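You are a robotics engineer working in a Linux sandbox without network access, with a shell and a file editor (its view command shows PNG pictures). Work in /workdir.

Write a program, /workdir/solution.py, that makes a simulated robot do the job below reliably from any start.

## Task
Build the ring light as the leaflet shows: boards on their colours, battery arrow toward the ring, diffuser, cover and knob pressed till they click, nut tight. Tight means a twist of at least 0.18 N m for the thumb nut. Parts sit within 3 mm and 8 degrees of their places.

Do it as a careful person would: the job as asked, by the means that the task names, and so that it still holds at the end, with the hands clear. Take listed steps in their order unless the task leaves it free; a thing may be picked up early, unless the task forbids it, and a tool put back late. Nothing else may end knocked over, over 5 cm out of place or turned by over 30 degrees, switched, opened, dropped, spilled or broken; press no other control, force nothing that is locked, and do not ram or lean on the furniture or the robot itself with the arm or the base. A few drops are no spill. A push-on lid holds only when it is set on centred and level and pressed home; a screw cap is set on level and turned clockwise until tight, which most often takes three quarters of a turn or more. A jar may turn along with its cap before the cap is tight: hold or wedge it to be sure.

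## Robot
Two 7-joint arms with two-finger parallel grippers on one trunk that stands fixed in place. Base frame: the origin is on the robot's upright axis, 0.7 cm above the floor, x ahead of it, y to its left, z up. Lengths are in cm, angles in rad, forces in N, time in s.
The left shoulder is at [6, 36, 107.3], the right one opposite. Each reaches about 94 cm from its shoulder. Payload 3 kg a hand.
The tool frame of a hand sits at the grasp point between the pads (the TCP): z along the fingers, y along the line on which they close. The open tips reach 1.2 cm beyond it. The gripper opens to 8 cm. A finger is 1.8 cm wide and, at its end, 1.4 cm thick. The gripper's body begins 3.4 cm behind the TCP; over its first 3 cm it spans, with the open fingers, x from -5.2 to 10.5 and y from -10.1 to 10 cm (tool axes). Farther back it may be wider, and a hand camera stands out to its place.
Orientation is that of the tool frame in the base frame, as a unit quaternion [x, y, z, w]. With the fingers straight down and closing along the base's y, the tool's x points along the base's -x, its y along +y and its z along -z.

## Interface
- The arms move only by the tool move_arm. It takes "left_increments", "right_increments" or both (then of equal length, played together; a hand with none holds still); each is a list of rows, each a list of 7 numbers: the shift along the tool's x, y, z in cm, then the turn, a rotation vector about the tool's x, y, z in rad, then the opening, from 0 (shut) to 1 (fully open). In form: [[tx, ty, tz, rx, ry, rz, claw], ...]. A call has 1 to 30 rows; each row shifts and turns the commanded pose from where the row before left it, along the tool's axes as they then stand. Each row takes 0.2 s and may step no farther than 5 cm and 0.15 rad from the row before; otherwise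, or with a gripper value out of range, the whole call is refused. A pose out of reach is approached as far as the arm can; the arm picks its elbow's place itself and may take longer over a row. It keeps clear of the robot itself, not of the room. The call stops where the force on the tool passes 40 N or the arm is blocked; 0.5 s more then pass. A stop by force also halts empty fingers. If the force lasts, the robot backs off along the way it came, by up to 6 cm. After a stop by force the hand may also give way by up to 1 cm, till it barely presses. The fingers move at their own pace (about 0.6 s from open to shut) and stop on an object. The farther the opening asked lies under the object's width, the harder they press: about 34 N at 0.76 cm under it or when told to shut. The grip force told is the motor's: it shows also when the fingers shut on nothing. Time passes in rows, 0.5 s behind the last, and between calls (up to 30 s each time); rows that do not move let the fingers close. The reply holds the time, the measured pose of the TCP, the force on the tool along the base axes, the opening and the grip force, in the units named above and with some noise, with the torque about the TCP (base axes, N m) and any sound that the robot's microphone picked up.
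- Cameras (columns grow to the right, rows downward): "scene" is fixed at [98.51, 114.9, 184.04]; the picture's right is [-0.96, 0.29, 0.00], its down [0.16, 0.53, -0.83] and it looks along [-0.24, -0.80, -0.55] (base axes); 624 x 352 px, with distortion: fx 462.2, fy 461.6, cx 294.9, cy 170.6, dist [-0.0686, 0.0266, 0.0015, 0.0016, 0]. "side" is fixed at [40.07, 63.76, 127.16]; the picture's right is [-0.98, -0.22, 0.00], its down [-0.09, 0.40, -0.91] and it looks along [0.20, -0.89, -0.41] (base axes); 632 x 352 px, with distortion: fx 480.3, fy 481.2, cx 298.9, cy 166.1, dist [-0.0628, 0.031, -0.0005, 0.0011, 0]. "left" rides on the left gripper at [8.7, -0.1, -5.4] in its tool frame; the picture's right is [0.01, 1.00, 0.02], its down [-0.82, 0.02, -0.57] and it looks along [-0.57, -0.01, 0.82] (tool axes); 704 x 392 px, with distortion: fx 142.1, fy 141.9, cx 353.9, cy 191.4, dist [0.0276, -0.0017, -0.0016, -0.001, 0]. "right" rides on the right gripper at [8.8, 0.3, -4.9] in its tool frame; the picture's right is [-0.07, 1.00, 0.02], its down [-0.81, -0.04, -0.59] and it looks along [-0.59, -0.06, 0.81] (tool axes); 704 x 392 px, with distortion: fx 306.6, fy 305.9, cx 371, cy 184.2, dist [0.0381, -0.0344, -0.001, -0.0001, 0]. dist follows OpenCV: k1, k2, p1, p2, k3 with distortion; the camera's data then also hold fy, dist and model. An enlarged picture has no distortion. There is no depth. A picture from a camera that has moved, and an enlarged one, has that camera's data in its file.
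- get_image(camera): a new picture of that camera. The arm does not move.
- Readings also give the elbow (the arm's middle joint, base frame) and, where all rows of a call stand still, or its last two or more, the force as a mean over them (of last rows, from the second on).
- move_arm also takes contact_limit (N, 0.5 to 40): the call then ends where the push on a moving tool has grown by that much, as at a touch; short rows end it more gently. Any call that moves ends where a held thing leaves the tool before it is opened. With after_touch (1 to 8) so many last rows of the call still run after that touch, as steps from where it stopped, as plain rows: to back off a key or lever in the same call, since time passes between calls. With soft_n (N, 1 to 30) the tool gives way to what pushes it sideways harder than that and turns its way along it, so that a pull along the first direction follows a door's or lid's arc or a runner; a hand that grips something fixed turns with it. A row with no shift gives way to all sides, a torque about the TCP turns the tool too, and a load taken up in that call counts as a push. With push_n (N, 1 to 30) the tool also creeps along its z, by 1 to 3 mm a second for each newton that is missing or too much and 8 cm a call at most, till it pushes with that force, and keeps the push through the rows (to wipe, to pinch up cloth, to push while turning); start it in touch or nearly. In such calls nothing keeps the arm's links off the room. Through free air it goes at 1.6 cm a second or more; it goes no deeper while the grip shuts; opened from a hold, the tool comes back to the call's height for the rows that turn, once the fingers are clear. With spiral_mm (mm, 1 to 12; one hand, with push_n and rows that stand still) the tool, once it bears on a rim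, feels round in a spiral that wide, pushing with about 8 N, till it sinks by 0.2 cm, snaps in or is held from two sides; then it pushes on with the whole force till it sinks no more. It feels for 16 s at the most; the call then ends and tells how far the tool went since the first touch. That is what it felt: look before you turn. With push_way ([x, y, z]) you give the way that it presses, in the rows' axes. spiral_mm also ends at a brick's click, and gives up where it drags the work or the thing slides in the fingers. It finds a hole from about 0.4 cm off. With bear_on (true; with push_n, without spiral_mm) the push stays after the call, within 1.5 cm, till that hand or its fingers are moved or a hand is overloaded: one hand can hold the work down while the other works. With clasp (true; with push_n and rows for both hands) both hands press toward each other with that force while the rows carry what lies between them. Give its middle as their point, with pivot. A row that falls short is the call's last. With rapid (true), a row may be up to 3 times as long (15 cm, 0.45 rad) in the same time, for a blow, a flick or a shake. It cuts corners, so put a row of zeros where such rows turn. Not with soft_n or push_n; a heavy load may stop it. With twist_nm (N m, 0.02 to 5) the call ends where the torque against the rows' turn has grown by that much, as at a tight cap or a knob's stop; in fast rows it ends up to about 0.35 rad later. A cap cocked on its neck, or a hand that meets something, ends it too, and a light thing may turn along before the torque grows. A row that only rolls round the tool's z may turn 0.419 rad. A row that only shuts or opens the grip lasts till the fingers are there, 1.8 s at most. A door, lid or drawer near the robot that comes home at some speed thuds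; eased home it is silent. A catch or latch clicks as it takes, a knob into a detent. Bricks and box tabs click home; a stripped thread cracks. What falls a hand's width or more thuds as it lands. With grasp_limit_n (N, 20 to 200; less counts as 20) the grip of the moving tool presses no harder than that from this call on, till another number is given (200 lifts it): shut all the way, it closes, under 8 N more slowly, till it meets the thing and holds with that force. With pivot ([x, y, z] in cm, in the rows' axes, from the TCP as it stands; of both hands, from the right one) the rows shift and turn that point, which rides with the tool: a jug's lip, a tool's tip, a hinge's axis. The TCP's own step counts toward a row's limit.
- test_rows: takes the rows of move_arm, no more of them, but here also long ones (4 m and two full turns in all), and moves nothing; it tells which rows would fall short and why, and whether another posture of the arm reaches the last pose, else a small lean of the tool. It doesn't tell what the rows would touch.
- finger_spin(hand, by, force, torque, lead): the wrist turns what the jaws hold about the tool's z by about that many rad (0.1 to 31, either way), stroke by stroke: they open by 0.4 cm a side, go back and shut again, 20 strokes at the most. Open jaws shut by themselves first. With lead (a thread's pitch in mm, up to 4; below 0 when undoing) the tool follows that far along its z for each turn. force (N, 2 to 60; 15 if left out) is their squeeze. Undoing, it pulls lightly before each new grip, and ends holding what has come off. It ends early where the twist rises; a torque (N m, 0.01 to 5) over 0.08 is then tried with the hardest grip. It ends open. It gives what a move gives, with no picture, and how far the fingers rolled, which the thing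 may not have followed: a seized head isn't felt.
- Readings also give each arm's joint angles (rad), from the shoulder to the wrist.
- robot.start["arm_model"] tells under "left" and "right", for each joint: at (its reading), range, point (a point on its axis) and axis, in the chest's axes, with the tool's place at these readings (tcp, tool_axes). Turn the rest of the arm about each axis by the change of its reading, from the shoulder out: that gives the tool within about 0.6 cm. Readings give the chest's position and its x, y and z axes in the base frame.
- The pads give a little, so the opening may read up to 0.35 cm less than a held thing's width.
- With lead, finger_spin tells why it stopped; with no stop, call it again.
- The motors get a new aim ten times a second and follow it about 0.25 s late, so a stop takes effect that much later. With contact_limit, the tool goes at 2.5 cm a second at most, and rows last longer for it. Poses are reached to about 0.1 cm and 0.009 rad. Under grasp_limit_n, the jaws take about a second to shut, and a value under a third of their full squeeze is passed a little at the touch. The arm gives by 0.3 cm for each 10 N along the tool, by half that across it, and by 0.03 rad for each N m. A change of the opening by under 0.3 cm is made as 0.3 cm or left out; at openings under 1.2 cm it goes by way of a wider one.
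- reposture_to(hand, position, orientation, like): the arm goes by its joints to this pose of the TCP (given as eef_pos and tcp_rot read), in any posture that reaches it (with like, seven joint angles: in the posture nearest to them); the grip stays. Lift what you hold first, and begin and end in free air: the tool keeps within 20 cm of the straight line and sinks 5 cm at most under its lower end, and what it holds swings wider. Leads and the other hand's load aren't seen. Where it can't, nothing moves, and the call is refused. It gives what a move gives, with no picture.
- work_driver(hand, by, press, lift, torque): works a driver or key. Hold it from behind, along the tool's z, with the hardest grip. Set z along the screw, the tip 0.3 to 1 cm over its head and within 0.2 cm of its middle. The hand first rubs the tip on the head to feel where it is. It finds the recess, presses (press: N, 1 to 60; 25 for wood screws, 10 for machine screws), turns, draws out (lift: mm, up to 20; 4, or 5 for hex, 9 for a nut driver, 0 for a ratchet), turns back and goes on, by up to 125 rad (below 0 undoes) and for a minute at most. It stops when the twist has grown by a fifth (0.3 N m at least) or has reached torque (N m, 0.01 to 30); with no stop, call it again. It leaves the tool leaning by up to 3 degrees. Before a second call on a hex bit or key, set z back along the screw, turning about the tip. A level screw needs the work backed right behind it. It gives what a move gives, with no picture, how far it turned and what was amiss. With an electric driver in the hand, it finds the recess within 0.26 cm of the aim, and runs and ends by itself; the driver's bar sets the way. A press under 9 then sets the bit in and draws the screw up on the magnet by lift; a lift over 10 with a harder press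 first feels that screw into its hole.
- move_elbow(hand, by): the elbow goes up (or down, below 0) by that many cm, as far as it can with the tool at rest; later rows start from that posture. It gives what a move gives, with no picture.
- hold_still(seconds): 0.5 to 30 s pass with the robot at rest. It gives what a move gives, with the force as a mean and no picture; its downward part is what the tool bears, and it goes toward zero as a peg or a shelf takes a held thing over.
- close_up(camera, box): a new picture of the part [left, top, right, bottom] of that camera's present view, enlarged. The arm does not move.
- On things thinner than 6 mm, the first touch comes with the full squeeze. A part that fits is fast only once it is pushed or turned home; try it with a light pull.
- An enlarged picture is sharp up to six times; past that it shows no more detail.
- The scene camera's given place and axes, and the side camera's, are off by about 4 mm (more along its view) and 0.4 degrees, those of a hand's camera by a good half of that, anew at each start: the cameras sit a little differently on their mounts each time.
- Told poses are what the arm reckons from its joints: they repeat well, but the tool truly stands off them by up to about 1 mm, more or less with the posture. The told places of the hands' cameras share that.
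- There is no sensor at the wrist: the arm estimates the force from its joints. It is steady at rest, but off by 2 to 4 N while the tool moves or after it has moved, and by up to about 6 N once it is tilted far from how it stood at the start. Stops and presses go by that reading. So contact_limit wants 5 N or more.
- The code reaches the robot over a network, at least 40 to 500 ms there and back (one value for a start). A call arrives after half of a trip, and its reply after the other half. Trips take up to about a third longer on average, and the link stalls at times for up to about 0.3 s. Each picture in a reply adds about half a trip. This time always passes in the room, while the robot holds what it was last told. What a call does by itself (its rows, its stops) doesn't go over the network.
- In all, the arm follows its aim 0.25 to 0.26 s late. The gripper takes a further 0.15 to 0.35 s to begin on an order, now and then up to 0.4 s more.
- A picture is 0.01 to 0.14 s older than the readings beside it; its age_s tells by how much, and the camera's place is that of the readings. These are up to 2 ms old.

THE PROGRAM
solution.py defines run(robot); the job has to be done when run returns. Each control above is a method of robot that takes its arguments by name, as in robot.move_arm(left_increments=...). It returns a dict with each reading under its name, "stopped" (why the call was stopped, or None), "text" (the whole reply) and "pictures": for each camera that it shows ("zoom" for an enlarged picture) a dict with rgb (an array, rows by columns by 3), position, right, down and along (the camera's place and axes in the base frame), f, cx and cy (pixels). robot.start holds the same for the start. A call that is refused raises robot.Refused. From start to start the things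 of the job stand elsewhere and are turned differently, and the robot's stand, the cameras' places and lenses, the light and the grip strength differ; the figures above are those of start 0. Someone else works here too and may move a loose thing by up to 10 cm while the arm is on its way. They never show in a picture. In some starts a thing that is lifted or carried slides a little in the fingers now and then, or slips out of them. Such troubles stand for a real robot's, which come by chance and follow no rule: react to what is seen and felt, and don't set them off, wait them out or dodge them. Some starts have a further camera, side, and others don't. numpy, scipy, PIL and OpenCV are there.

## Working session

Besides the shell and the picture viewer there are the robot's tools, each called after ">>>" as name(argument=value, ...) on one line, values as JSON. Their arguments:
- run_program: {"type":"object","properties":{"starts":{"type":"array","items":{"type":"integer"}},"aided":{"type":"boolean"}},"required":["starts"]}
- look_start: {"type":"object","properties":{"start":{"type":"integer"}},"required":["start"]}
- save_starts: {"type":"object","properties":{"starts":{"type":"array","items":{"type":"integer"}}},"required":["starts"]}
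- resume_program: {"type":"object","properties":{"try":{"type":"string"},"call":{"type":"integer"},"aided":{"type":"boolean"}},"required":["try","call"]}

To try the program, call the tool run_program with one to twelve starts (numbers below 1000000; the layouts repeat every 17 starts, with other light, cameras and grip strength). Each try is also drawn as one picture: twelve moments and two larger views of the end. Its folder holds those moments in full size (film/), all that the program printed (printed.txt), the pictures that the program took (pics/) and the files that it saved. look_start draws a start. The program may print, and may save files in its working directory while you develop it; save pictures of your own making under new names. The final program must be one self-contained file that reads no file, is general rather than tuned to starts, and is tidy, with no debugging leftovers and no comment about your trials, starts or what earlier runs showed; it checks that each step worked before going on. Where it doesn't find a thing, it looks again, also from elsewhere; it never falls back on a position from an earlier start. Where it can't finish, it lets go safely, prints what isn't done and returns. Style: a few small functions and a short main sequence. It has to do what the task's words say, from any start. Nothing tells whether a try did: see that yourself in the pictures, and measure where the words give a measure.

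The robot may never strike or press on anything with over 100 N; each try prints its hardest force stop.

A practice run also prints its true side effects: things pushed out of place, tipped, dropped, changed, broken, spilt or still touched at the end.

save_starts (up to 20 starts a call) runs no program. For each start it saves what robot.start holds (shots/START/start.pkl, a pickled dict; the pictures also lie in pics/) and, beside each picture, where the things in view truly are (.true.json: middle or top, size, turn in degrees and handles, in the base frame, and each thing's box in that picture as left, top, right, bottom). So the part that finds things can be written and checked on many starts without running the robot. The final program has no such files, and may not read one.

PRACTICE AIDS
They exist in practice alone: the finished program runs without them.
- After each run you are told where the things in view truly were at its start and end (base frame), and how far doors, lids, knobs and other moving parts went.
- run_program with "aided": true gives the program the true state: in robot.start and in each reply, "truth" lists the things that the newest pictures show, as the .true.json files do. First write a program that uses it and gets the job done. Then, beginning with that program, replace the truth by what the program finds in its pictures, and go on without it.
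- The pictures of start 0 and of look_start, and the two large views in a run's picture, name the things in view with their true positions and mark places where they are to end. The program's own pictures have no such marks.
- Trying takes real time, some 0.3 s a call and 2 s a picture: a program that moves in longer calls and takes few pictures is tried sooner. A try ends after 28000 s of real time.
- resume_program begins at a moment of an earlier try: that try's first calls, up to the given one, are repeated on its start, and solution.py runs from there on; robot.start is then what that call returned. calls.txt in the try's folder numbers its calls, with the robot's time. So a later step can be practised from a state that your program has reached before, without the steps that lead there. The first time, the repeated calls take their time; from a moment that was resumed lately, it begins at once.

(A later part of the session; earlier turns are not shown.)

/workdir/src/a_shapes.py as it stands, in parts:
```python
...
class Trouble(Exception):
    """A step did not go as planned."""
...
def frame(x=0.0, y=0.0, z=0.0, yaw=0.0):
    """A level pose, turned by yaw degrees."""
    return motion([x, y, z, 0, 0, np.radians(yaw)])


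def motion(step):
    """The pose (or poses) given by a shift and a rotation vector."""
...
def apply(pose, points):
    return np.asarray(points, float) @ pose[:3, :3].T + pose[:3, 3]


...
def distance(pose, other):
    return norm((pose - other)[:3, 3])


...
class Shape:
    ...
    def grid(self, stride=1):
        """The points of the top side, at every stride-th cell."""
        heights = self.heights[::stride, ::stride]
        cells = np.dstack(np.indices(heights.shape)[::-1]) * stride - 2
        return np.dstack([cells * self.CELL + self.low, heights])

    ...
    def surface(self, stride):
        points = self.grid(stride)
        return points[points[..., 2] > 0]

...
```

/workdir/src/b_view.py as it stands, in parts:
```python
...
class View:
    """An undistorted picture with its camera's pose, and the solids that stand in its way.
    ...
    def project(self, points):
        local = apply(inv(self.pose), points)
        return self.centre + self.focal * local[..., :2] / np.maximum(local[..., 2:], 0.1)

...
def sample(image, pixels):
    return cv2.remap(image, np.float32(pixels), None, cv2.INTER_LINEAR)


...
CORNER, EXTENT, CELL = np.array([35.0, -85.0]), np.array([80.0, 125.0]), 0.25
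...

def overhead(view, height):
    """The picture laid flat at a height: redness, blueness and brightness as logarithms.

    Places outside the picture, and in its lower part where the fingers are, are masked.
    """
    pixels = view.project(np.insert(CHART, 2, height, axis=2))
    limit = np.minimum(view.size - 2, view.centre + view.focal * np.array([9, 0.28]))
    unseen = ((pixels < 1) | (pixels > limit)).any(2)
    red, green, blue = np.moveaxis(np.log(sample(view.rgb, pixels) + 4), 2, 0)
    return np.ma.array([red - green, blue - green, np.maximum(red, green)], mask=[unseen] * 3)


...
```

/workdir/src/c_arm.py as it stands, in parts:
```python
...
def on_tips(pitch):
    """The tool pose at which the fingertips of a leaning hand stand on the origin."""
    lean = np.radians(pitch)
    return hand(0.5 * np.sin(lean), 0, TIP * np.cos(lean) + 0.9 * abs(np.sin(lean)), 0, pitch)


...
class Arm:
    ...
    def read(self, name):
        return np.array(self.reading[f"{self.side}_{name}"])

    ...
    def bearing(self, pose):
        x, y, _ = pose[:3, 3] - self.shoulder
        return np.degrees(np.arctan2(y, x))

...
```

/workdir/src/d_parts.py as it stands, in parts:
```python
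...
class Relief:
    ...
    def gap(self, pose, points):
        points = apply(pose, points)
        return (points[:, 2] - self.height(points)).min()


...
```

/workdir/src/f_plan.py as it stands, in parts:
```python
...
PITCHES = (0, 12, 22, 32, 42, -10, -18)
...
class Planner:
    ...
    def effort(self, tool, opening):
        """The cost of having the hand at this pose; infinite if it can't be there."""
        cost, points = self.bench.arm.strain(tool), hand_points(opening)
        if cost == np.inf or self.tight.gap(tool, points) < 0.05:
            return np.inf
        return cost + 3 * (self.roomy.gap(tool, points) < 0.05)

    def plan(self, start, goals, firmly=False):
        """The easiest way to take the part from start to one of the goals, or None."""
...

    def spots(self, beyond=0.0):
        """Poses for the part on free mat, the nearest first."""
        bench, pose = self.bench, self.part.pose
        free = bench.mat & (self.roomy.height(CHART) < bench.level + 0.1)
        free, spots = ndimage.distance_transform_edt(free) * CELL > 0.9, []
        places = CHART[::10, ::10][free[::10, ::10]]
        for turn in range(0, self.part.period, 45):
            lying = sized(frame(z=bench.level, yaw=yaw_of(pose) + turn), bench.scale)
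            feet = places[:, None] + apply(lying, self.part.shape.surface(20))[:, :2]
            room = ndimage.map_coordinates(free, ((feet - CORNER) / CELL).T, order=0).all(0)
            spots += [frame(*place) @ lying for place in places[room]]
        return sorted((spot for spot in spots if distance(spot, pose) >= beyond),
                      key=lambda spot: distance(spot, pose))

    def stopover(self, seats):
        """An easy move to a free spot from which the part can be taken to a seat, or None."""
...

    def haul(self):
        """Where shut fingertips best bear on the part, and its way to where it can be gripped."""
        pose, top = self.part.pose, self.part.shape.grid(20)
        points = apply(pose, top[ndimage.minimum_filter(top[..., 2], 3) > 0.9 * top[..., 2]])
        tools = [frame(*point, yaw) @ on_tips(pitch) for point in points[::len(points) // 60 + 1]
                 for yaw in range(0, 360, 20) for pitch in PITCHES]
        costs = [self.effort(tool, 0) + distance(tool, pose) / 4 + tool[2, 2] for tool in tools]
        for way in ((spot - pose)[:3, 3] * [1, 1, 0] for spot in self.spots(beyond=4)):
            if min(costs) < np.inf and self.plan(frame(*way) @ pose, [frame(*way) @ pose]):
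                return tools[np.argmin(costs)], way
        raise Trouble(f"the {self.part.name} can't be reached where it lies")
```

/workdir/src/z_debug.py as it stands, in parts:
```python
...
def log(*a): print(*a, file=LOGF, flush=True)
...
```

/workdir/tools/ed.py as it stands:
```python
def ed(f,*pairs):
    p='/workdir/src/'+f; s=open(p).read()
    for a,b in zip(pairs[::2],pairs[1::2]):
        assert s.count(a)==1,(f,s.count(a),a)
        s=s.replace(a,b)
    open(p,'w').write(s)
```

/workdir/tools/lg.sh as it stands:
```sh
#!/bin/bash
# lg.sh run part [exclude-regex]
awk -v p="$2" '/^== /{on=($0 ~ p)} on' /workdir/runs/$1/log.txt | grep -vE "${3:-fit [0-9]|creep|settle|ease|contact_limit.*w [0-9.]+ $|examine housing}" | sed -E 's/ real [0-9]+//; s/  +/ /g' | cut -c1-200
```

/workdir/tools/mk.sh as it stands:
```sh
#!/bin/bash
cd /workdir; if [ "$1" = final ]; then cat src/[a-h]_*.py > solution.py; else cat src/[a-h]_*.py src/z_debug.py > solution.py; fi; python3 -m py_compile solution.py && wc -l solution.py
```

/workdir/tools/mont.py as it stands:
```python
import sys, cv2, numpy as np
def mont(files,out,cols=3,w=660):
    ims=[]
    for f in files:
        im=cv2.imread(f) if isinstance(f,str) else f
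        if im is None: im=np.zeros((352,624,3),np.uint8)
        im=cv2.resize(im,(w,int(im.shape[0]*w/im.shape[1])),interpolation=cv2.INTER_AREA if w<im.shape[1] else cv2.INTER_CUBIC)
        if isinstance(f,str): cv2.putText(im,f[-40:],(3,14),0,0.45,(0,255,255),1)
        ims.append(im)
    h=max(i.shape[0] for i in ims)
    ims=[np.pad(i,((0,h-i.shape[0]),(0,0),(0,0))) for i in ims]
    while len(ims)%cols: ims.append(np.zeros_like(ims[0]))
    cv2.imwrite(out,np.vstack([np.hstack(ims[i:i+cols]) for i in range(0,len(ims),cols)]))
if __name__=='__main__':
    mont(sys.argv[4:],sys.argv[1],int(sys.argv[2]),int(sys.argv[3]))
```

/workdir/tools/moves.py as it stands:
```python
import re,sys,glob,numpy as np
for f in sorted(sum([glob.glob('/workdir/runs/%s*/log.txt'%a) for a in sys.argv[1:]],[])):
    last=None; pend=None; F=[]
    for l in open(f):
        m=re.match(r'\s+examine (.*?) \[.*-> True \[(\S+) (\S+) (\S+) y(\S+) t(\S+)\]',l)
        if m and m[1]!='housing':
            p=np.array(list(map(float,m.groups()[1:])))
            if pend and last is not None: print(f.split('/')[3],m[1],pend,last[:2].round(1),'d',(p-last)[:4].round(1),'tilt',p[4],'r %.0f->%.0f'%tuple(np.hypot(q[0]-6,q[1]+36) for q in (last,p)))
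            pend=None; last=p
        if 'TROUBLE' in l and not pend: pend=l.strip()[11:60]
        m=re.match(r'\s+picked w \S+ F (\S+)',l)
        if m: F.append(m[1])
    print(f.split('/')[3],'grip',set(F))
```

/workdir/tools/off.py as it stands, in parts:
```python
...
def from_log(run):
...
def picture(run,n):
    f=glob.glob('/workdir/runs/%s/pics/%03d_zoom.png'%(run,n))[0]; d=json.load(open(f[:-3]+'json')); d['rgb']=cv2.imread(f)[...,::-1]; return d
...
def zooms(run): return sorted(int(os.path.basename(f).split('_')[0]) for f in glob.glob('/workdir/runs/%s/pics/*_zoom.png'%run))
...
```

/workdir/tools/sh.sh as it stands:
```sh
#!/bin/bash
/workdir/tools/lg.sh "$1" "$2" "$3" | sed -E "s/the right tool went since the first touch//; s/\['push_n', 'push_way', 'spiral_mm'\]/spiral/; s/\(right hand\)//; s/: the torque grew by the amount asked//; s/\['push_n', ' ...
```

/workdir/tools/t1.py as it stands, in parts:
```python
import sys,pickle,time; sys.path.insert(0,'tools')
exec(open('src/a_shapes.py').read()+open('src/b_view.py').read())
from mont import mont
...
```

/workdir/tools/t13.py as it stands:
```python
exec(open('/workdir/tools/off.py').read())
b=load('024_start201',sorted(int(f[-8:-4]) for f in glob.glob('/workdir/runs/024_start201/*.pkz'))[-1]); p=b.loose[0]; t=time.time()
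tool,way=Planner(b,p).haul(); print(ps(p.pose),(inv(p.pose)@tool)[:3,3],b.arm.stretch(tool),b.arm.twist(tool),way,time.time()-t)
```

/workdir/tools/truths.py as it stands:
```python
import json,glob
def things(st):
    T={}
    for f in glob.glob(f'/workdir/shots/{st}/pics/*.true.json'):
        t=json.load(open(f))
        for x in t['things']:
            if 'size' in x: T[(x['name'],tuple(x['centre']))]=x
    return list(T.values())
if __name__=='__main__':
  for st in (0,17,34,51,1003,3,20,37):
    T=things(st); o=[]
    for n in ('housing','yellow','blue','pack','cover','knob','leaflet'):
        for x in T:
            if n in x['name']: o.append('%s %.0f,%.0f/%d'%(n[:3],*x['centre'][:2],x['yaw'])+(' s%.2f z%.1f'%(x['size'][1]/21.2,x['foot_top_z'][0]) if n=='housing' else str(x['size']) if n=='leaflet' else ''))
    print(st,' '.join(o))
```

```bash
cd /workdir && sed -n 88,120p runs/025_start198/calls.txt | cut -c1-260; ls runs/025_start198 | grep -v jpg | head -30; tools/sh.sh 024_start198 knob | head -70
```

```text
88 175.6 s close_up
89 178.9 s move_arm
90 179.0 s close_up
91 185.2 s move_arm
92 186.1 s move_arm
93 186.9 s move_arm
94 187.7 s move_arm
95 188.4 s move_arm
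96 189.2 s move_arm
97 190.0 s move_arm
98 190.8 s move_arm
99 191.6 s move_arm
100 192.4 s move_arm
101 193.2 s move_arm
102 194.0 s move_arm
103 194.8 s move_arm
104 195.6 s move_arm
105 196.4 s move_arm
106 197.2 s move_arm
107 197.9 s move_arm
108 198.7 s move_arm
109 199.5 s move_arm
110 200.3 s move_arm
111 201.1 s move_arm
112 201.9 s move_arm
113 202.7 s move_arm
114 206.3 s move_arm
115 207.8 s move_arm
116 211.7 s move_arm
117 211.8 s close_up
118 215.1 s move_arm
119 215.2 s close_up
120 218.6 s move_arm
calls.txt
film
film.png
log.txt
pics
printed.txt
s0034.pkz
s0057.pkz
s0062.pkz
s0082.pkz
s0086.pkz
s0115.pkz
s0133.pkz
s0150.pkz
s0155.pkz
s0157.pkz
s0161.pkz
s0180.pkz
s0184.pkz
s0204.pkz
solution.py
== knob
 ex knob True [83.59 -42.42 75.09 y5.0 t0.0]
 seat_taken None [6.21 13.77 -1.40 y103.9 t0.0]
 pick knob pitch -10 w 2.06 open 3.26 h 1.76 twist -20 stretch 66.8
 picked w 1.95 F 32
 set_in twist 35 stretch 57.1
 bear [8] 2 F [-2.1 0. 6.6] rel [0.04 -0.03 0.94 y-0.2 t0.6] 
 bear [8] 2 F [-2. -0.2 7.3] rel [-0.09 0.10 0.96 y0.4 t0.1] 
 bear [8] 2 F [-2.3 0.1 7.1] rel [-0.08 0.03 0.97 y-0.1 t0.1] 
 bear [8] 2 F [-2.3 0.3 6.6] rel [-0.07 -0.09 0.95 y-0.1 t0.1] 
 bear [8] 3 F [-3. -0.2 8.2] rel [0.02 -0.04 0.96 y-0.1 t0.1] 
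 bear [8] 2 F [-2.1 -0.1 6.8] rel [0.12 -0.02 0.95 y0.4 t0.1] 
 bear [8] 5 F [-0.8 1.7 7.8] rel [0.14 0.04 0.94 y-0.1 t0.3] 
 bear [8] 2 F [-1.9 0.3 6.7] rel [-0.00 0.05 0.94 y-0.1 t0.1] 
 move spiral 1 F [-2.4 1.9 6.9] rel [0.14 -0.12 0.79 y-1.5 t0.2] : [0.19, 0.07, -0.17]
 bear [10] 1 F [-4.2 3.7 8.7] rel [0.15 -0.11 0.78 y-0.6 t0.2] 
 bear [8] 4 F [-4. 0.1 8.5] rel [0.02 -0.06 0.88 y-0.1 t0.1] 
 bear [8] 2 F [-2.5 -0.2 6.8] rel [-0.02 0.20 0.90 y-0.1 t0.2] 
 bear [8] 4 F [-4.1 0.2 8.4] rel [-0.27 0.08 0.85 y0.1 t0.3] 
 bear [8] 3 F [-2.9 -0.2 6.7] rel [-0.23 -0.09 0.84 y-0.1 t0.1] 
 bear [8] 3 F [-2.2 -0.3 6.7] rel [-0.10 -0.17 0.88 y-0.1 t0.1] 
 bear [8] 3 F [-2.4 0.6 6.9] rel [-0.01 -0.14 0.90 y-0.1 t0.1] 
 bear [8] 3 F [-2.4 -0.2 6.8] rel [0.08 -0.22 0.88 y0.5 t0.4] 
 bear [8] 2 F [-1.5 0.4 7.1] rel [0.18 -0.09 0.92 y-0.1 t0.1] 
 bear [8] 4 F [-3.2 0.3 8.4] rel [0.18 -0.02 0.91 y-0.0 t0.3] 
 bear [8] 4 F [-2.7 0.6 8.7] rel [0.21 0.05 0.91 y-0.0 t0.2] 
 bear [8] 4 F [-3.1 0.2 8.6] rel [0.04 0.22 0.91 y-0.0 t0.6] 
 bear [8] 3 F [-2.9 -0.2 7.1] rel [0.05 -0.01 0.90 y0.1 t0.1] 
 move spiral 1 F [-1.3 -0.6 1.6] rel [-0.39 0.24 -0.00 y-1.5 t0.5] : [-0.39, -0.33, -0.9] | stopped in row 1 : it s
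 bear [10] 2 F [-3.8 -0.5 8.6] rel [-0.39 0.23 -0.00 y-1.5 t0.7] 
 ex knob True [71.80 -35.13 76.21 y65.3 t0.5]
 seat_taken None [1.36 1.37 -0.20 y167.9 t0.5]
 pick knob pitch -0 w 2.06 open 3.26 h 1.62 twist 50 stretch 57.7
 picked w 2.00 F 32
 set_in twist 30 stretch 56.8
 bear [8] 2 F [-3.6 -0.2 8.1] rel [0.00 -0.02 1.08 y0.1 t0.3] 
 bear [8] 2 F [-2.8 -0.8 6.9] rel [-0.02 0.01 1.10 y-0.4 t0.2] 
 bear [8] 3 F [-3.7 -0.4 7.9] rel [-0.04 0.01 1.01 y0.0 t0.1] 
 bear [8] 4 F [-3.7 -0.1 8.4] rel [0.01 -0.08 1.00 y-0.0 t0.5] 
 bear [8] 2 F [-2.7 -0.7 6.7] rel [0.01 -0.11 1.01 y0.0 t0.2] 
 bear [8] 3 F [-3.7 -1. 8.3] rel [0.05 0.03 1.01 y0.0 t0.2] 
 bear [8] 3 F [-0.8 -0.8 7.4] rel [0.10 0.05 0.99 y0.0 t0.4] 
 bear [8] 2 F [-2.6 -0.5 6.9] rel [-0.01 0.05 1.00 y0.0 t0.2] 
 move spiral 1 F [-0.5 1.2 2.6] rel [-0.33 0.06 0.11 y-0.4 t0.1] : [-0.23, -0.24, -0.86] | stopped in row 1 : it sa
 bear [10] 2 F [-3.4 0.6 8.7] rel [-0.30 0.01 0.10 y-0.4 t0.2] 
 ex knob True [70.61 -33.52 76.57 y47.2 t0.1]
 seat_taken 0 [0.01 -0.17 0.18 y149.9 t0.1]
 press
 bear [12] 3 F [-2.5 -0.6 11.3] tcp [ 70.63 -33.59 79.52] tw 30 Mz 0.15 w 0.00 
 bear [18] 2 F [-5. -1. 17.] tcp [ 70.64 -33.59 79.52] tw 30 Mz 0.16 w 0.00 
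 move 1 F [-7.1 -1.3 21.7] tcp [ 70.61 -33.58 79.42] tw 30 Mz 0.29 w 0.00 heard: snap
 bear [24] 4 F [-5.6 -1.6 24.2] tcp [ 70.62 -33.58 79.42] tw 30 Mz 0.28 w 0.00 
 pressed 
END
```

```bash
cd /workdir && cat tools/off.py; cat tools/t6.sh; cat tools/t6.py 2>/dev/null | head -60; for r in 022 023 024; do python3 tools/moves.py $r | head -20; done
```

```text
# offline access to program + debug layer
import os,sys,glob; sys.path.insert(0,'/workdir/tools'); os.makedirs('/tmp/off',exist_ok=True); os.chdir('/tmp/off')
exec(''.join(open(f).read() for f in sorted(glob.glob('/workdir/src/[a-h]_*.py'))+['/workdir/src/z_debug.py']))
from mont import mont
import json
def load(run,call): return restore(pickle.loads(zlib.decompress(open('/workdir/runs/%s/s%04d.pkz'%(run,call),'rb').read())))
def from_log(run):
    L=open('/workdir/runs/%s/log.txt'%run).read().split('\n'); g=lambda k:[l for l in L if l.startswith('  '+k)][0]
    P=lambda l:[frame(*map(float,m)) for m in re.findall(r'\[(\S+) (\S+) (\S+) y(\S+) t',l)]
    class R: start=pickle.load(open('/workdir/shots/%d/start.pkl'%(int(run.split('start')[1])%17),'rb'))
    b=Bench(R,kit()); s=b.scale=float(g('cal').split(' s ')[1].split()[0]); b.housing.pose=sized(P(g('cal'))[0],s); b.level=b.housing.pose[2,3]
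    b.easel.pose=P(g('easel'))[0]; b.counter=float(g('easel').split('counter')[1].split()[0])
    for p,q in zip(b.loose,P(g('stock'))): q[2,3]=b.level; p.pose=sized(q,s)
    for i,t in ((0,90),(2,0)): b.loose[i].seats=b.loose[i+1].seats=[frame(yaw=t+k)@frame(POCKET,0,FLOOR) for k in (0,180)]
    loc=apply(inv(b.easel.pose),np.insert(CHART,2,0,axis=2)); b.mat=(abs(loc[...,1])<39)&(loc[...,0]>-33)&(loc[...,0]<18)
    return b
def picture(run,n):
    f=glob.glob('/workdir/runs/%s/pics/%03d_zoom.png'%(run,n))[0]; d=json.load(open(f[:-3]+'json')); d['rgb']=cv2.imread(f)[...,::-1]; return d
from truths import things
def truth_pose(t,s):
    p=frame(*t['centre'][:2],t['foot_top_z'][0],t['yaw'])
    if 'housing' in t['name']: p=p@frame(-6.3*s)
    if 'light board' in t['name']: p=p@frame(0,.95*s,0,90)
    return sized(p,s)
NAMES={'yellow board':'yellow light board','blue board':'blue light board','battery':'battery pack','cradle':'phone cradle','cover':'battery cover','diffuser':'diffuser ring','nut':'thumb nut','knob':'dimmer knob'}
def zooms(run): return sorted(int(os.path.basename(f).split('_')[0]) for f in glob.glob('/workdir/runs/%s/pics/*_zoom.png'%run))
def surveyed(run):
    b=from_log(run); l=[l for l in open('/workdir/runs/%s/log.txt'%run) if l.startswith('  cal')][0]
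    b.mount=motion(eval(l.split('mount')[1])); views=[]
    for n in zooms(run)[:5]:
        p=picture(run,n); views.append(View(p,b.mount,hand_solids(camera_pose(p)@inv(b.arm.camera),8)))
    G['tag']='take_stock'; G['calls']=0; find_surroundings(b,views); return b,views
def zoom_calls(run): return [int(l.split()[0]) for l in open('/workdir/runs/%s/calls.txt'%run) if l.strip().endswith('close_up')]
#!/bin/bash
cd /workdir/tools; export OMP_NUM_THREADS=1 OPENBLAS_NUM_THREADS=1
echo 024_start187 023_start171 024_start189 024_start190 023_start174 023_start175 024_start193 024_start194 024_start195 024_start196 023_start180 024_start198 024_start199 022_start13 024_start201 024_start202 024_start203 | tr ' ' '\n' | xargs -P $(nproc) -I{} sh -c "python3 t6.py $1 {} > /tmp/t6_{}.txt 2>&1"
cat /tmp/t6_*.txt | grep -v '^{' | sed 's/^02._start//' | cut -c1-120
from off import *
rng=np.random.default_rng(int(sys.argv[1])); R={}
for run in sys.argv[2:]:
    b=from_log(run); o=[]
    while b.loose:
        p=b.loose[0]; home=p.pose; seats=[b.housing.pose@s for s in p.seats]; pl=Planner(b,p); t0=time.time(); n=0
        for k in range(300):
            a=rng.uniform(0,6.3); p.pose=home if k==0 else frame(*rng.uniform(3,10)*np.array([np.cos(a),np.sin(a)]))@home
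            pts=apply(p.pose,p.shape.surface(8))
            if k and (pl.tight.height(pts).max()>b.level+.05 or p.pose[1,3]<-84 or not b.mat[tuple(((p.pose[:2,3]-CORNER)/CELL).astype(int).clip(0,[319,499]))]): continue
            q=pl.plan(p.pose,seats,True); r='D' if q else 'S' if pl.stopover(seats) else 'X'
            if k==0: o.append(r); q0=q
            else: R.setdefault(p.name,[]).append(r)
            if r=='X': print(run,p.name,ps(p.pose),'r %.1f'%norm((p.pose[:3,3]-b.arm.shoulder)[:2]),'easel',apply(inv(b.easel.pose),p.pose[:3,3])[:2],'pickable' if pl.plan(p.pose,[p.pose]) else '')
            n+=1
            if n>8: break
        i=int(np.argmin([distance(q0.goal,s) for s in seats])) if q0 else 0
        b.housing.shape=b.housing.shape.joined(p.shape,p.seats.pop(i),False); b.loose.pop(0)
    print(run,''.join(o),flush=True)
print({k:[v.count(c) for c in 'DSX'] for k,v in R.items()})
022_start10 diffuser set_in the diffuser does not go in [72.6 15.2] d [-7.5 -0.1  0.   2.3] tilt 0.4 r 84->78
022_start10 grip {'35', '34', '36'}
022_start11 diffuser set_in the diffuser does not go in [75.1 10.5] d [ 2.4 -2.8 -0.1 -2.3] tilt 0.4 r 83->84
022_start11 battery track the battery is no longer where it was [ 62.4 -37.1] d [ 2.6 -6.5  0.  -2. ] tilt 0.0 r 56->59
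022_start11 grip {'34'}
022_start13 grip {'30', '32', '31'}
022_start14 blue board set_in stopped in row 1 (right hand): the held th [ 77.7 -51.6] d [ 0.1 -0.   0.   0.1] tilt 0.0 r 73->74
022_start14 grip {'34'}
022_start15 grip {'30', '32', '31'}
022_start16 grip {'43', '42'}
022_start7 grip {'28', '29'}
022_start9 diffuser set_in the diffuser does not go in [75.1 11.5] d [-10.1   0.9   0.   -4.3] tilt 0.2 r 84->76
022_start9 grip {'34'}
023_start170 cover track the housing is no longer where it was [ 72.4 -52.5] d [-10.   10.3   0.5  -1.7] tilt 13.4 r 68->57
023_start170 grip {'34', '35'}
023_start171 grip {'42', '41'}
023_start172 grip {'39', '40'}
023_start173 blue board track the blue board is no longer where it was [ 54.9 -55. ] d [ 8.8 -1.1  0.  -0.8] tilt 0.0 r 52->61
023_start173 grip {'41', '39', '40'}
023_start174 battery track the battery is no longer where it was [ 60.4 -42.9] d [ 1.8 -6.5  0.   5.1] tilt 0.0 r 55->58
023_start174 grip {'34', '35'}
023_start175 grip {'28'}
023_start176 yellow board track the yellow board is no longer where it was [ 78.8 -46.6] d [  2.2   5.6   0.  357. ] tilt 0.0 r 74->75
023_start176 knob set_in stopped in row 5 (right hand): the force o [ 86.6 -34.3] d [ 0.   2.   0.  16.2] tilt 0.0 r 81->81
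023_start176 grip {'37'}
023_start178 grip {'34', '33'}
023_start179 blue board track the blue board is no longer where it was [ 68.7 -47.9] d [4.  4.6 0.  1.8] tilt 0.0 r 64->67
023_start179 cradle set_in stopped in row 15 (right hand): the held t [59.9 -0.6] d [10.  -8.3  2.  21.6] tilt 18.4 r 64->69
023_start179 knob set_in stopped in row 11 (right hand): the held t [ 84.5 -35.4] d [-5.5  2.2  0.3  1.9] tilt 23.8 r 78->73
023_start179 knob track the knob is no longer where it was [ 79.  -33.2] d [-0.1 -0.   0.   0.8] tilt 27.8 r 73->73
023_start179 grip {'36', '35'}
023_start180 grip {'28', '29'}
024_start187 blue board track the blue board is no longer where it was [ 68.4 -57.3] d [-6.8 -0.2  0.   1.3] tilt 0.0 r 66->60
024_start187 grip {'41', '42'}
024_start189 grip {'34', '32', '33'}
024_start190 grip {'41'}
024_start193 grip {'32', '33'}
024_start194 nut screw_tight the nut is not all the way down [ 74.6 -11.7] d [ 0.   0.  -0.1  0. ] tilt 0.0 r 73->73
024_start194 grip {'38', '37'}
024_start195 grip {'42'}
024_start196 grip {'43', '42'}
024_start198 cradle track the cradle is no longer where it was [61.7 -2. ] d [ 5.1  1.4  0.  -1.4] tilt 0.0 r 65->70
024_start198 grip {'32', '33'}
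024_start199 grip {'38', '37'}
024_start201 yellow board track the yellow board is no longer where it was [ 86.7 -51.4] d [ 7.8  1.1  0.  -5. ] tilt 0.0 r 82->90
024_start201 grip set()
024_start202 grip {'36', '37'}
024_start203 grip {'39', '40', '38'}
```

```bash
cd /workdir && PYTHONPATH=tools python3 - <<'E'
from ed import ed
s=open('src/f_plan.py').read()
i=s.index('    def haul(self):')
s=s[:i]+'''    def haul(self):
        """Where shut fingertips best bear on the part, and a free way to where it can be gripped."""
        bench, pose, top = self.bench, self.part.pose, self.part.shape.grid(20)
        flats = apply(pose, top[ndimage.minimum_filter(top[..., 2], 3) > 0.9 * top[..., 2]])
        feet = apply(pose, self.part.shape.surface(12) * [1, 1, 0])
        tool = min((frame(*point, yaw) @ on_tips(pitch) for point in flats[::len(flats) // 60 + 1]
                    for yaw in range(0, 360, 20) for pitch in PITCHES),
                   key=lambda tool: self.effort(tool, 0) + distance(tool, pose) / 4 + tool[2, 2])
        for length, turn in itertools.product((4, 6, 9), sorted(range(-180, 180, 15), key=abs)):
            way = apply(frame(yaw=bench.arm.bearing(pose) + turn), [-length, 0, 0])
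            short = frame(*0.7 * way) @ pose
            if (self.effort(tool, 0) < np.inf and charted(bench.mat, feet + way).mean() > 0.7
                    and min(self.tight.gap(frame(*way * k / 9), feet) for k in range(2, 10)) > -0.1
                    and self.plan(short, [short])):
                return tool, way
        raise Trouble(f"the {self.part.name} can't be reached where it lies")
'''
open('src/f_plan.py','w').write(s)
ed('f_plan.py','def spots(self, beyond=0.0):','def spots(self):',
'''            room = ndimage.map_coordinates(free, ((feet - CORNER) / CELL).T, order=0).all(0)
            spots += [frame(*place) @ lying for place in places[room]]
        return sorted((spot for spot in spots if distance(spot, pose) >= beyond),
                      key=lambda spot: distance(spot, pose))
''','''            spots += [frame(*place) @ lying for place in places[charted(free, feet).all(1)]]
        return sorted(spots, key=lambda spot: distance(spot, pose))
''')
ed('b_view.py','''def overhead(view, height):''','''def charted(chart, points):
    """What a chart holds at the points."""
    return ndimage.map_coordinates(chart, ((points[..., :2] - CORNER) / CELL).T, order=0).T


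def overhead(view, height):''')
s=open('tools/t6.py').read()
s=s.replace("            if k==0: o.append","""            if r=='X':
                try:
                    tool,way=pl.haul(); old=p.pose; p.pose=frame(*way)@old; r='H' if pl.plan(p.pose,seats,True) or pl.stopover(seats) else 'X'; p.pose=old
                except Trouble: pass
            if k==0: o.append""").replace("'DSX'","'DSHX'")
open('tools/t6.py','w').write(s)
E
cd tools && python3 t13.py; time ./t6.sh 5; cat /tmp/t6_*.txt | grep '^{' | python3 -c "
import sys,collections,numpy as np
R=collections.defaultdict(lambda:0)
for l in sys.stdin:
    for k,v in eval(l).items(): R[k]=R[k]+np.array(v)
print(dict(R))"
```

```text
[94.57 -50.34 75.94 y-1.2 t0.0] [-2.23  4.18  1.91] 69.77599125056256 141.86204067156888 [-3.95  0.64  0.  ] 0.25423479080200195
13 DDDSDDSDDD
171 yellow board [95.53 -46.30 74.83 y148.8 t0.0] r 90.1 easel [  2.39 -33.89] 
171 knob [95.01 -37.43 74.83 y0.0 t0.0] r 89.0 easel [  2.7  -25.01] 
171 DSDDDDDDDD
174 DDDDDDSDDD
175 DDDDDDSDDD
180 yellow board [96.62 -42.72 76.36 y-152.3 t0.0] r 90.9 easel [  2.95 -34.65] 
180 knob [96.46 -31.28 76.36 y5.0 t0.0] r 90.6 easel [  4.32 -23.29] 
180 DDDDDDSDDD
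187 DDDDDDSDDD
189 DDDSDDSDDD
190 yellow board [92.53 -58.08 74.36 y9.9 t0.0] r 89.3 easel [  8.1 -33.2] 
190 DDDSDDSDDD
193 yellow board [97.15 -48.77 76.29 y-144.6 t0.0] r 92.0 easel [  4.87 -35.98] 
193 DSDDDDDDDD
194 DSDDDDSDDD
195 blue board [96.47 -45.17 76.04 y-159.1 t0.0] r 90.9 easel [  5.19 -32.24] 
195 DDDDDDSDDD
196 DDDDDDSDDD
198 DDDSDDSDDD
199 blue board [95.78 -48.20 75.78 y-1.4 t0.0] r 90.6 easel [  4.97 -32.23] 
199 DDDDDDSDDD
201 yellow board [95.84 -52.77 75.94 y4.0 t0.0] r 91.4 easel [  5.73 -33.46] 
201 DDDDDDSDDD
202 DDDSDDSDDD
203 yellow board [94.72 -53.52 74.52 y168.0 t0.0] r 90.4 easel [  3.12 -35.15] 
203 DDDDDDDDDD
{'yellow board': array([224,  21,  21,   6]), 'blue board': array([229,  27,  14,   2]), 'diffuser': array([135,   0,   1,   0]), 'battery': array([132,   4,   0,   0]), 'cover': array([42, 94,  0,  0]), 'cradle': array([128,   8,   0,   0]), 'nut': array([135,   0,   1,   0]), 'knob': array([128,   0,   6,   2])}
real	4m20.657s
user	4m16.355s
sys	0m4.001s
```

```bash
cd /workdir && tools/mk.sh && cd tools && cat > /tmp/leaf.py <<'E'
exec(open('/workdir/tools/off.py').read())
ims=[]
for run in '024_start187 023_start171 024_start189 024_start190 023_start174 023_start175 024_start193 024_start194 024_start195 024_start196 023_start180 024_start198 024_start199 024_start201 024_start202 024_start203'.split():
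    b=from_log(run); l=[l for l in open('/workdir/runs/%s/log.txt'%run) if l.startswith('  cal')][0]
    mount=motion(eval(l.split('mount')[1])); best=None
    u,v=np.meshgrid(np.linspace(21,-21,480),np.linspace(17,0,300))
    P=apply(b.easel.pose,np.dstack([v,u,1.4*v+.3]))
    acc=np.zeros((300,480,3),np.uint8)
    for n in zooms(run)[:2]:
        p=picture(run,n); V=View(p,mount); im=sample(p['rgb'][...,::-1].copy(),V.project(P)); m=im.sum(2)>0; acc[m]=im[m]
    ims.append(acc)
cv2.imwrite('/tmp/m.png',np.vstack([np.hstack(ims[i:i+4]) for i in range(0,16,4)]))
E
python3 /tmp/leaf.py
```

```text
1467 solution.py
```

View /tmp/m.png

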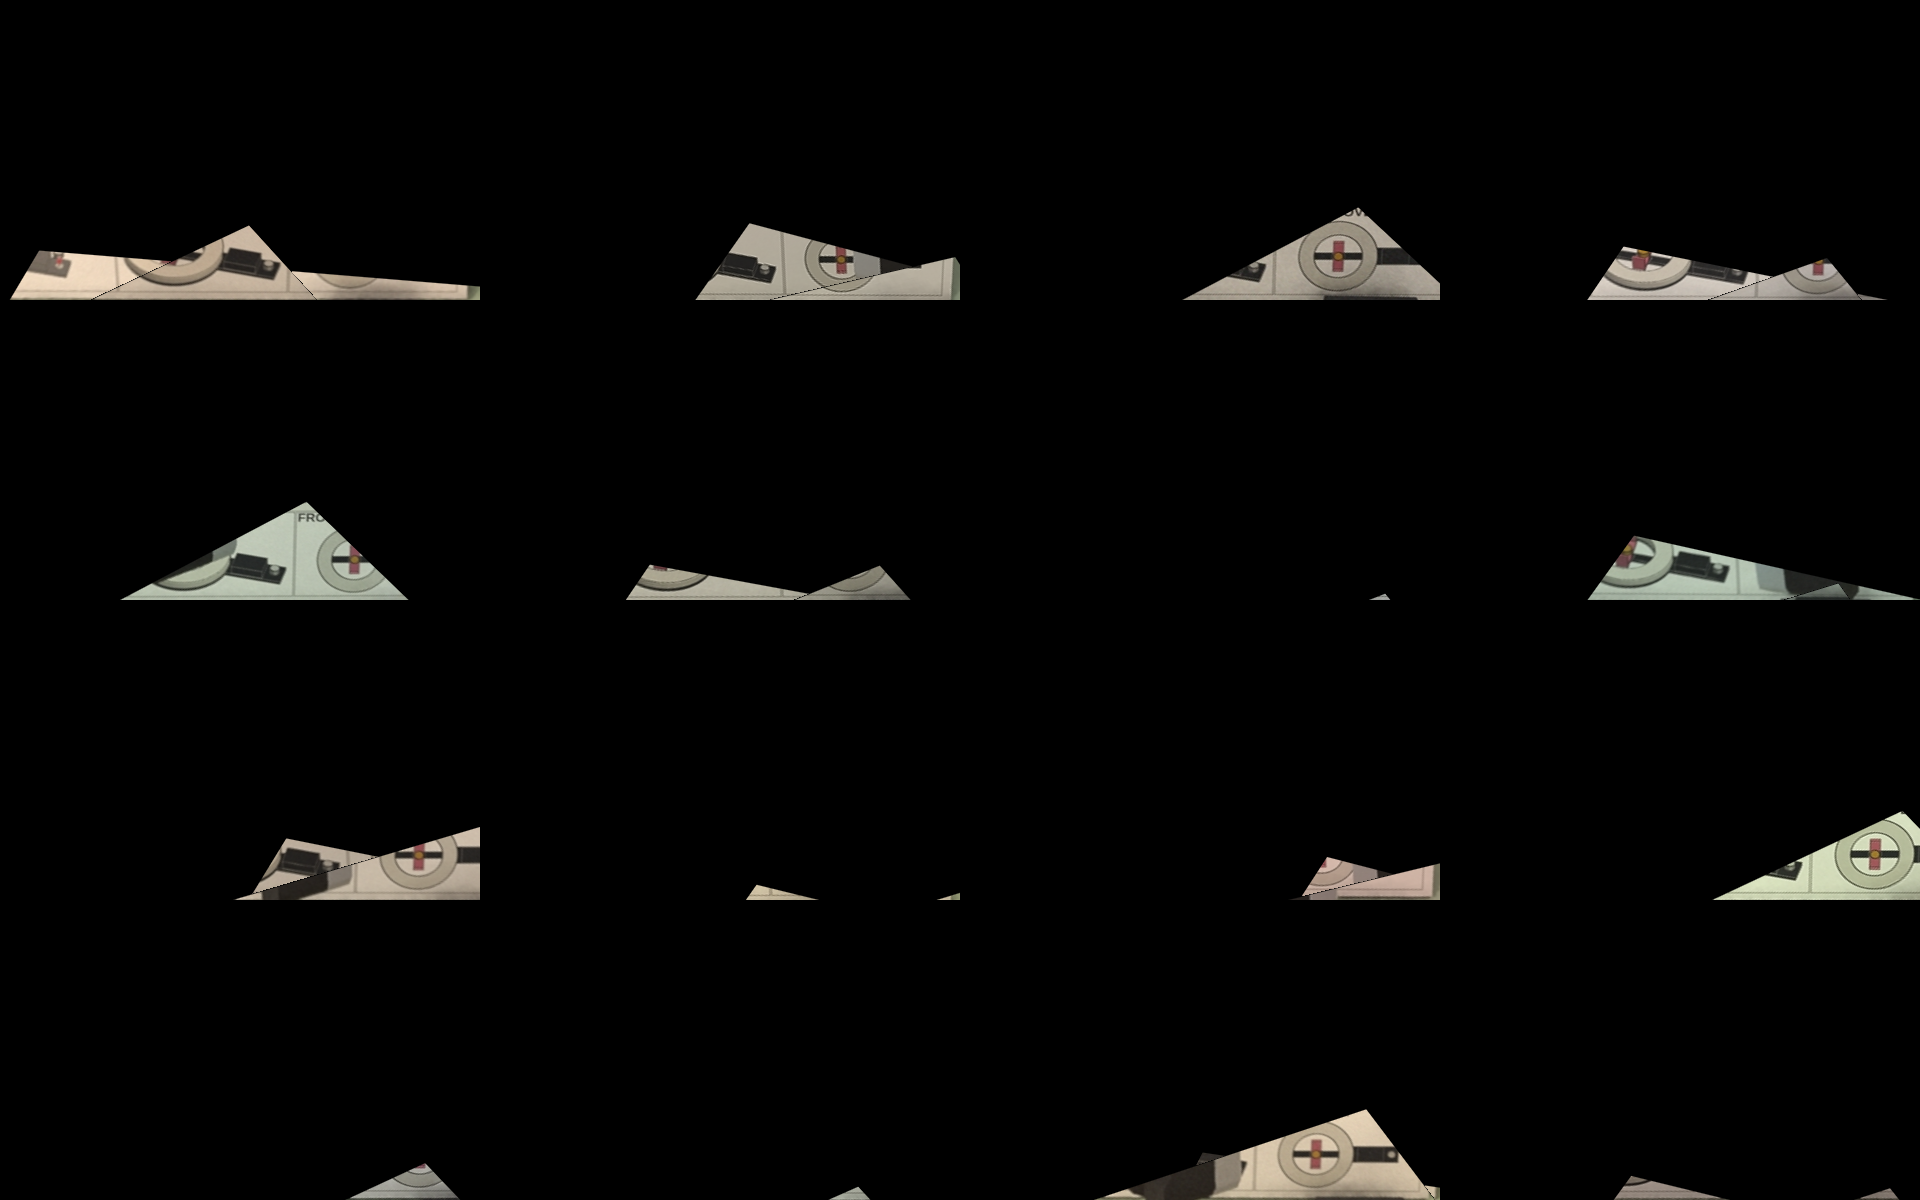

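```bash
cd /workdir && ls shots | tr '\n' ' '; ls runs | tr '\n' ' ' | cut -c1-1500; cat > /tmp/leaf.py <<'E'
exec(open('/workdir/tools/off.py').read())
ims=[]
for run in '024_start187 023_start171 024_start189 024_start190 023_start174 023_start175 024_start193 024_start194 024_start195 024_start196 023_start180 024_start198 024_start199 024_start201 024_start202 024_start203'.split():
    b=from_log(run)
    u,v=np.meshgrid(np.linspace(21,-21,400),np.linspace(19,0,260))
    P=apply(b.easel.pose,np.dstack([v,u,1.4*v+.3]))
    p=b.arm.robot.start['pictures']['left']; V=View(p,np.eye(4)); im=sample(np.uint8(p['rgb'])[...,::-1].copy(),V.project(P))
    ims.append(im)
cv2.imwrite('/tmp/m.png',np.vstack([np.hstack(ims[i:i+4]) for i in range(0,16,4)]))
E
python3 /tmp/leaf.py
```

```text
0 1 10 1003 11 12 13 14 15 16 17 2 20 3 34 37 4 5 51 6 7 8 9 002_start7 003_start7 004_start7 005_start0 005_start1 005_start10 005_start2 005_start3 005_start4 005_start5 005_start6 005_start8 005_start9 007_start3 007_start7 008_start3 008_start7 009_start0 010_start17 010_start3 011_start17 011_start20 011_start34 012_start34 013_start34 014_start34 015_start34 016_start34 017_start34 018_start1 018_start2 018_start4 018_start5 019_start0 019_start3 019_start6 019_start8 020_start10 020_start12 020_start15 020_start7 021_start12 022_start10 022_start11 022_start13 022_start14 022_start15 022_start16 022_start7 022_start9 023_start170 023_start171 023_start172 023_start173 023_start174 023_start175 023_start176 023_start178 023_start179 023_start180 024_start187 024_start189 024_start190 024_start193 024_start194 024_start195 024_start196 024_start198 024_start199 024_start201 024_start202 024_start203 025_start198 
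```

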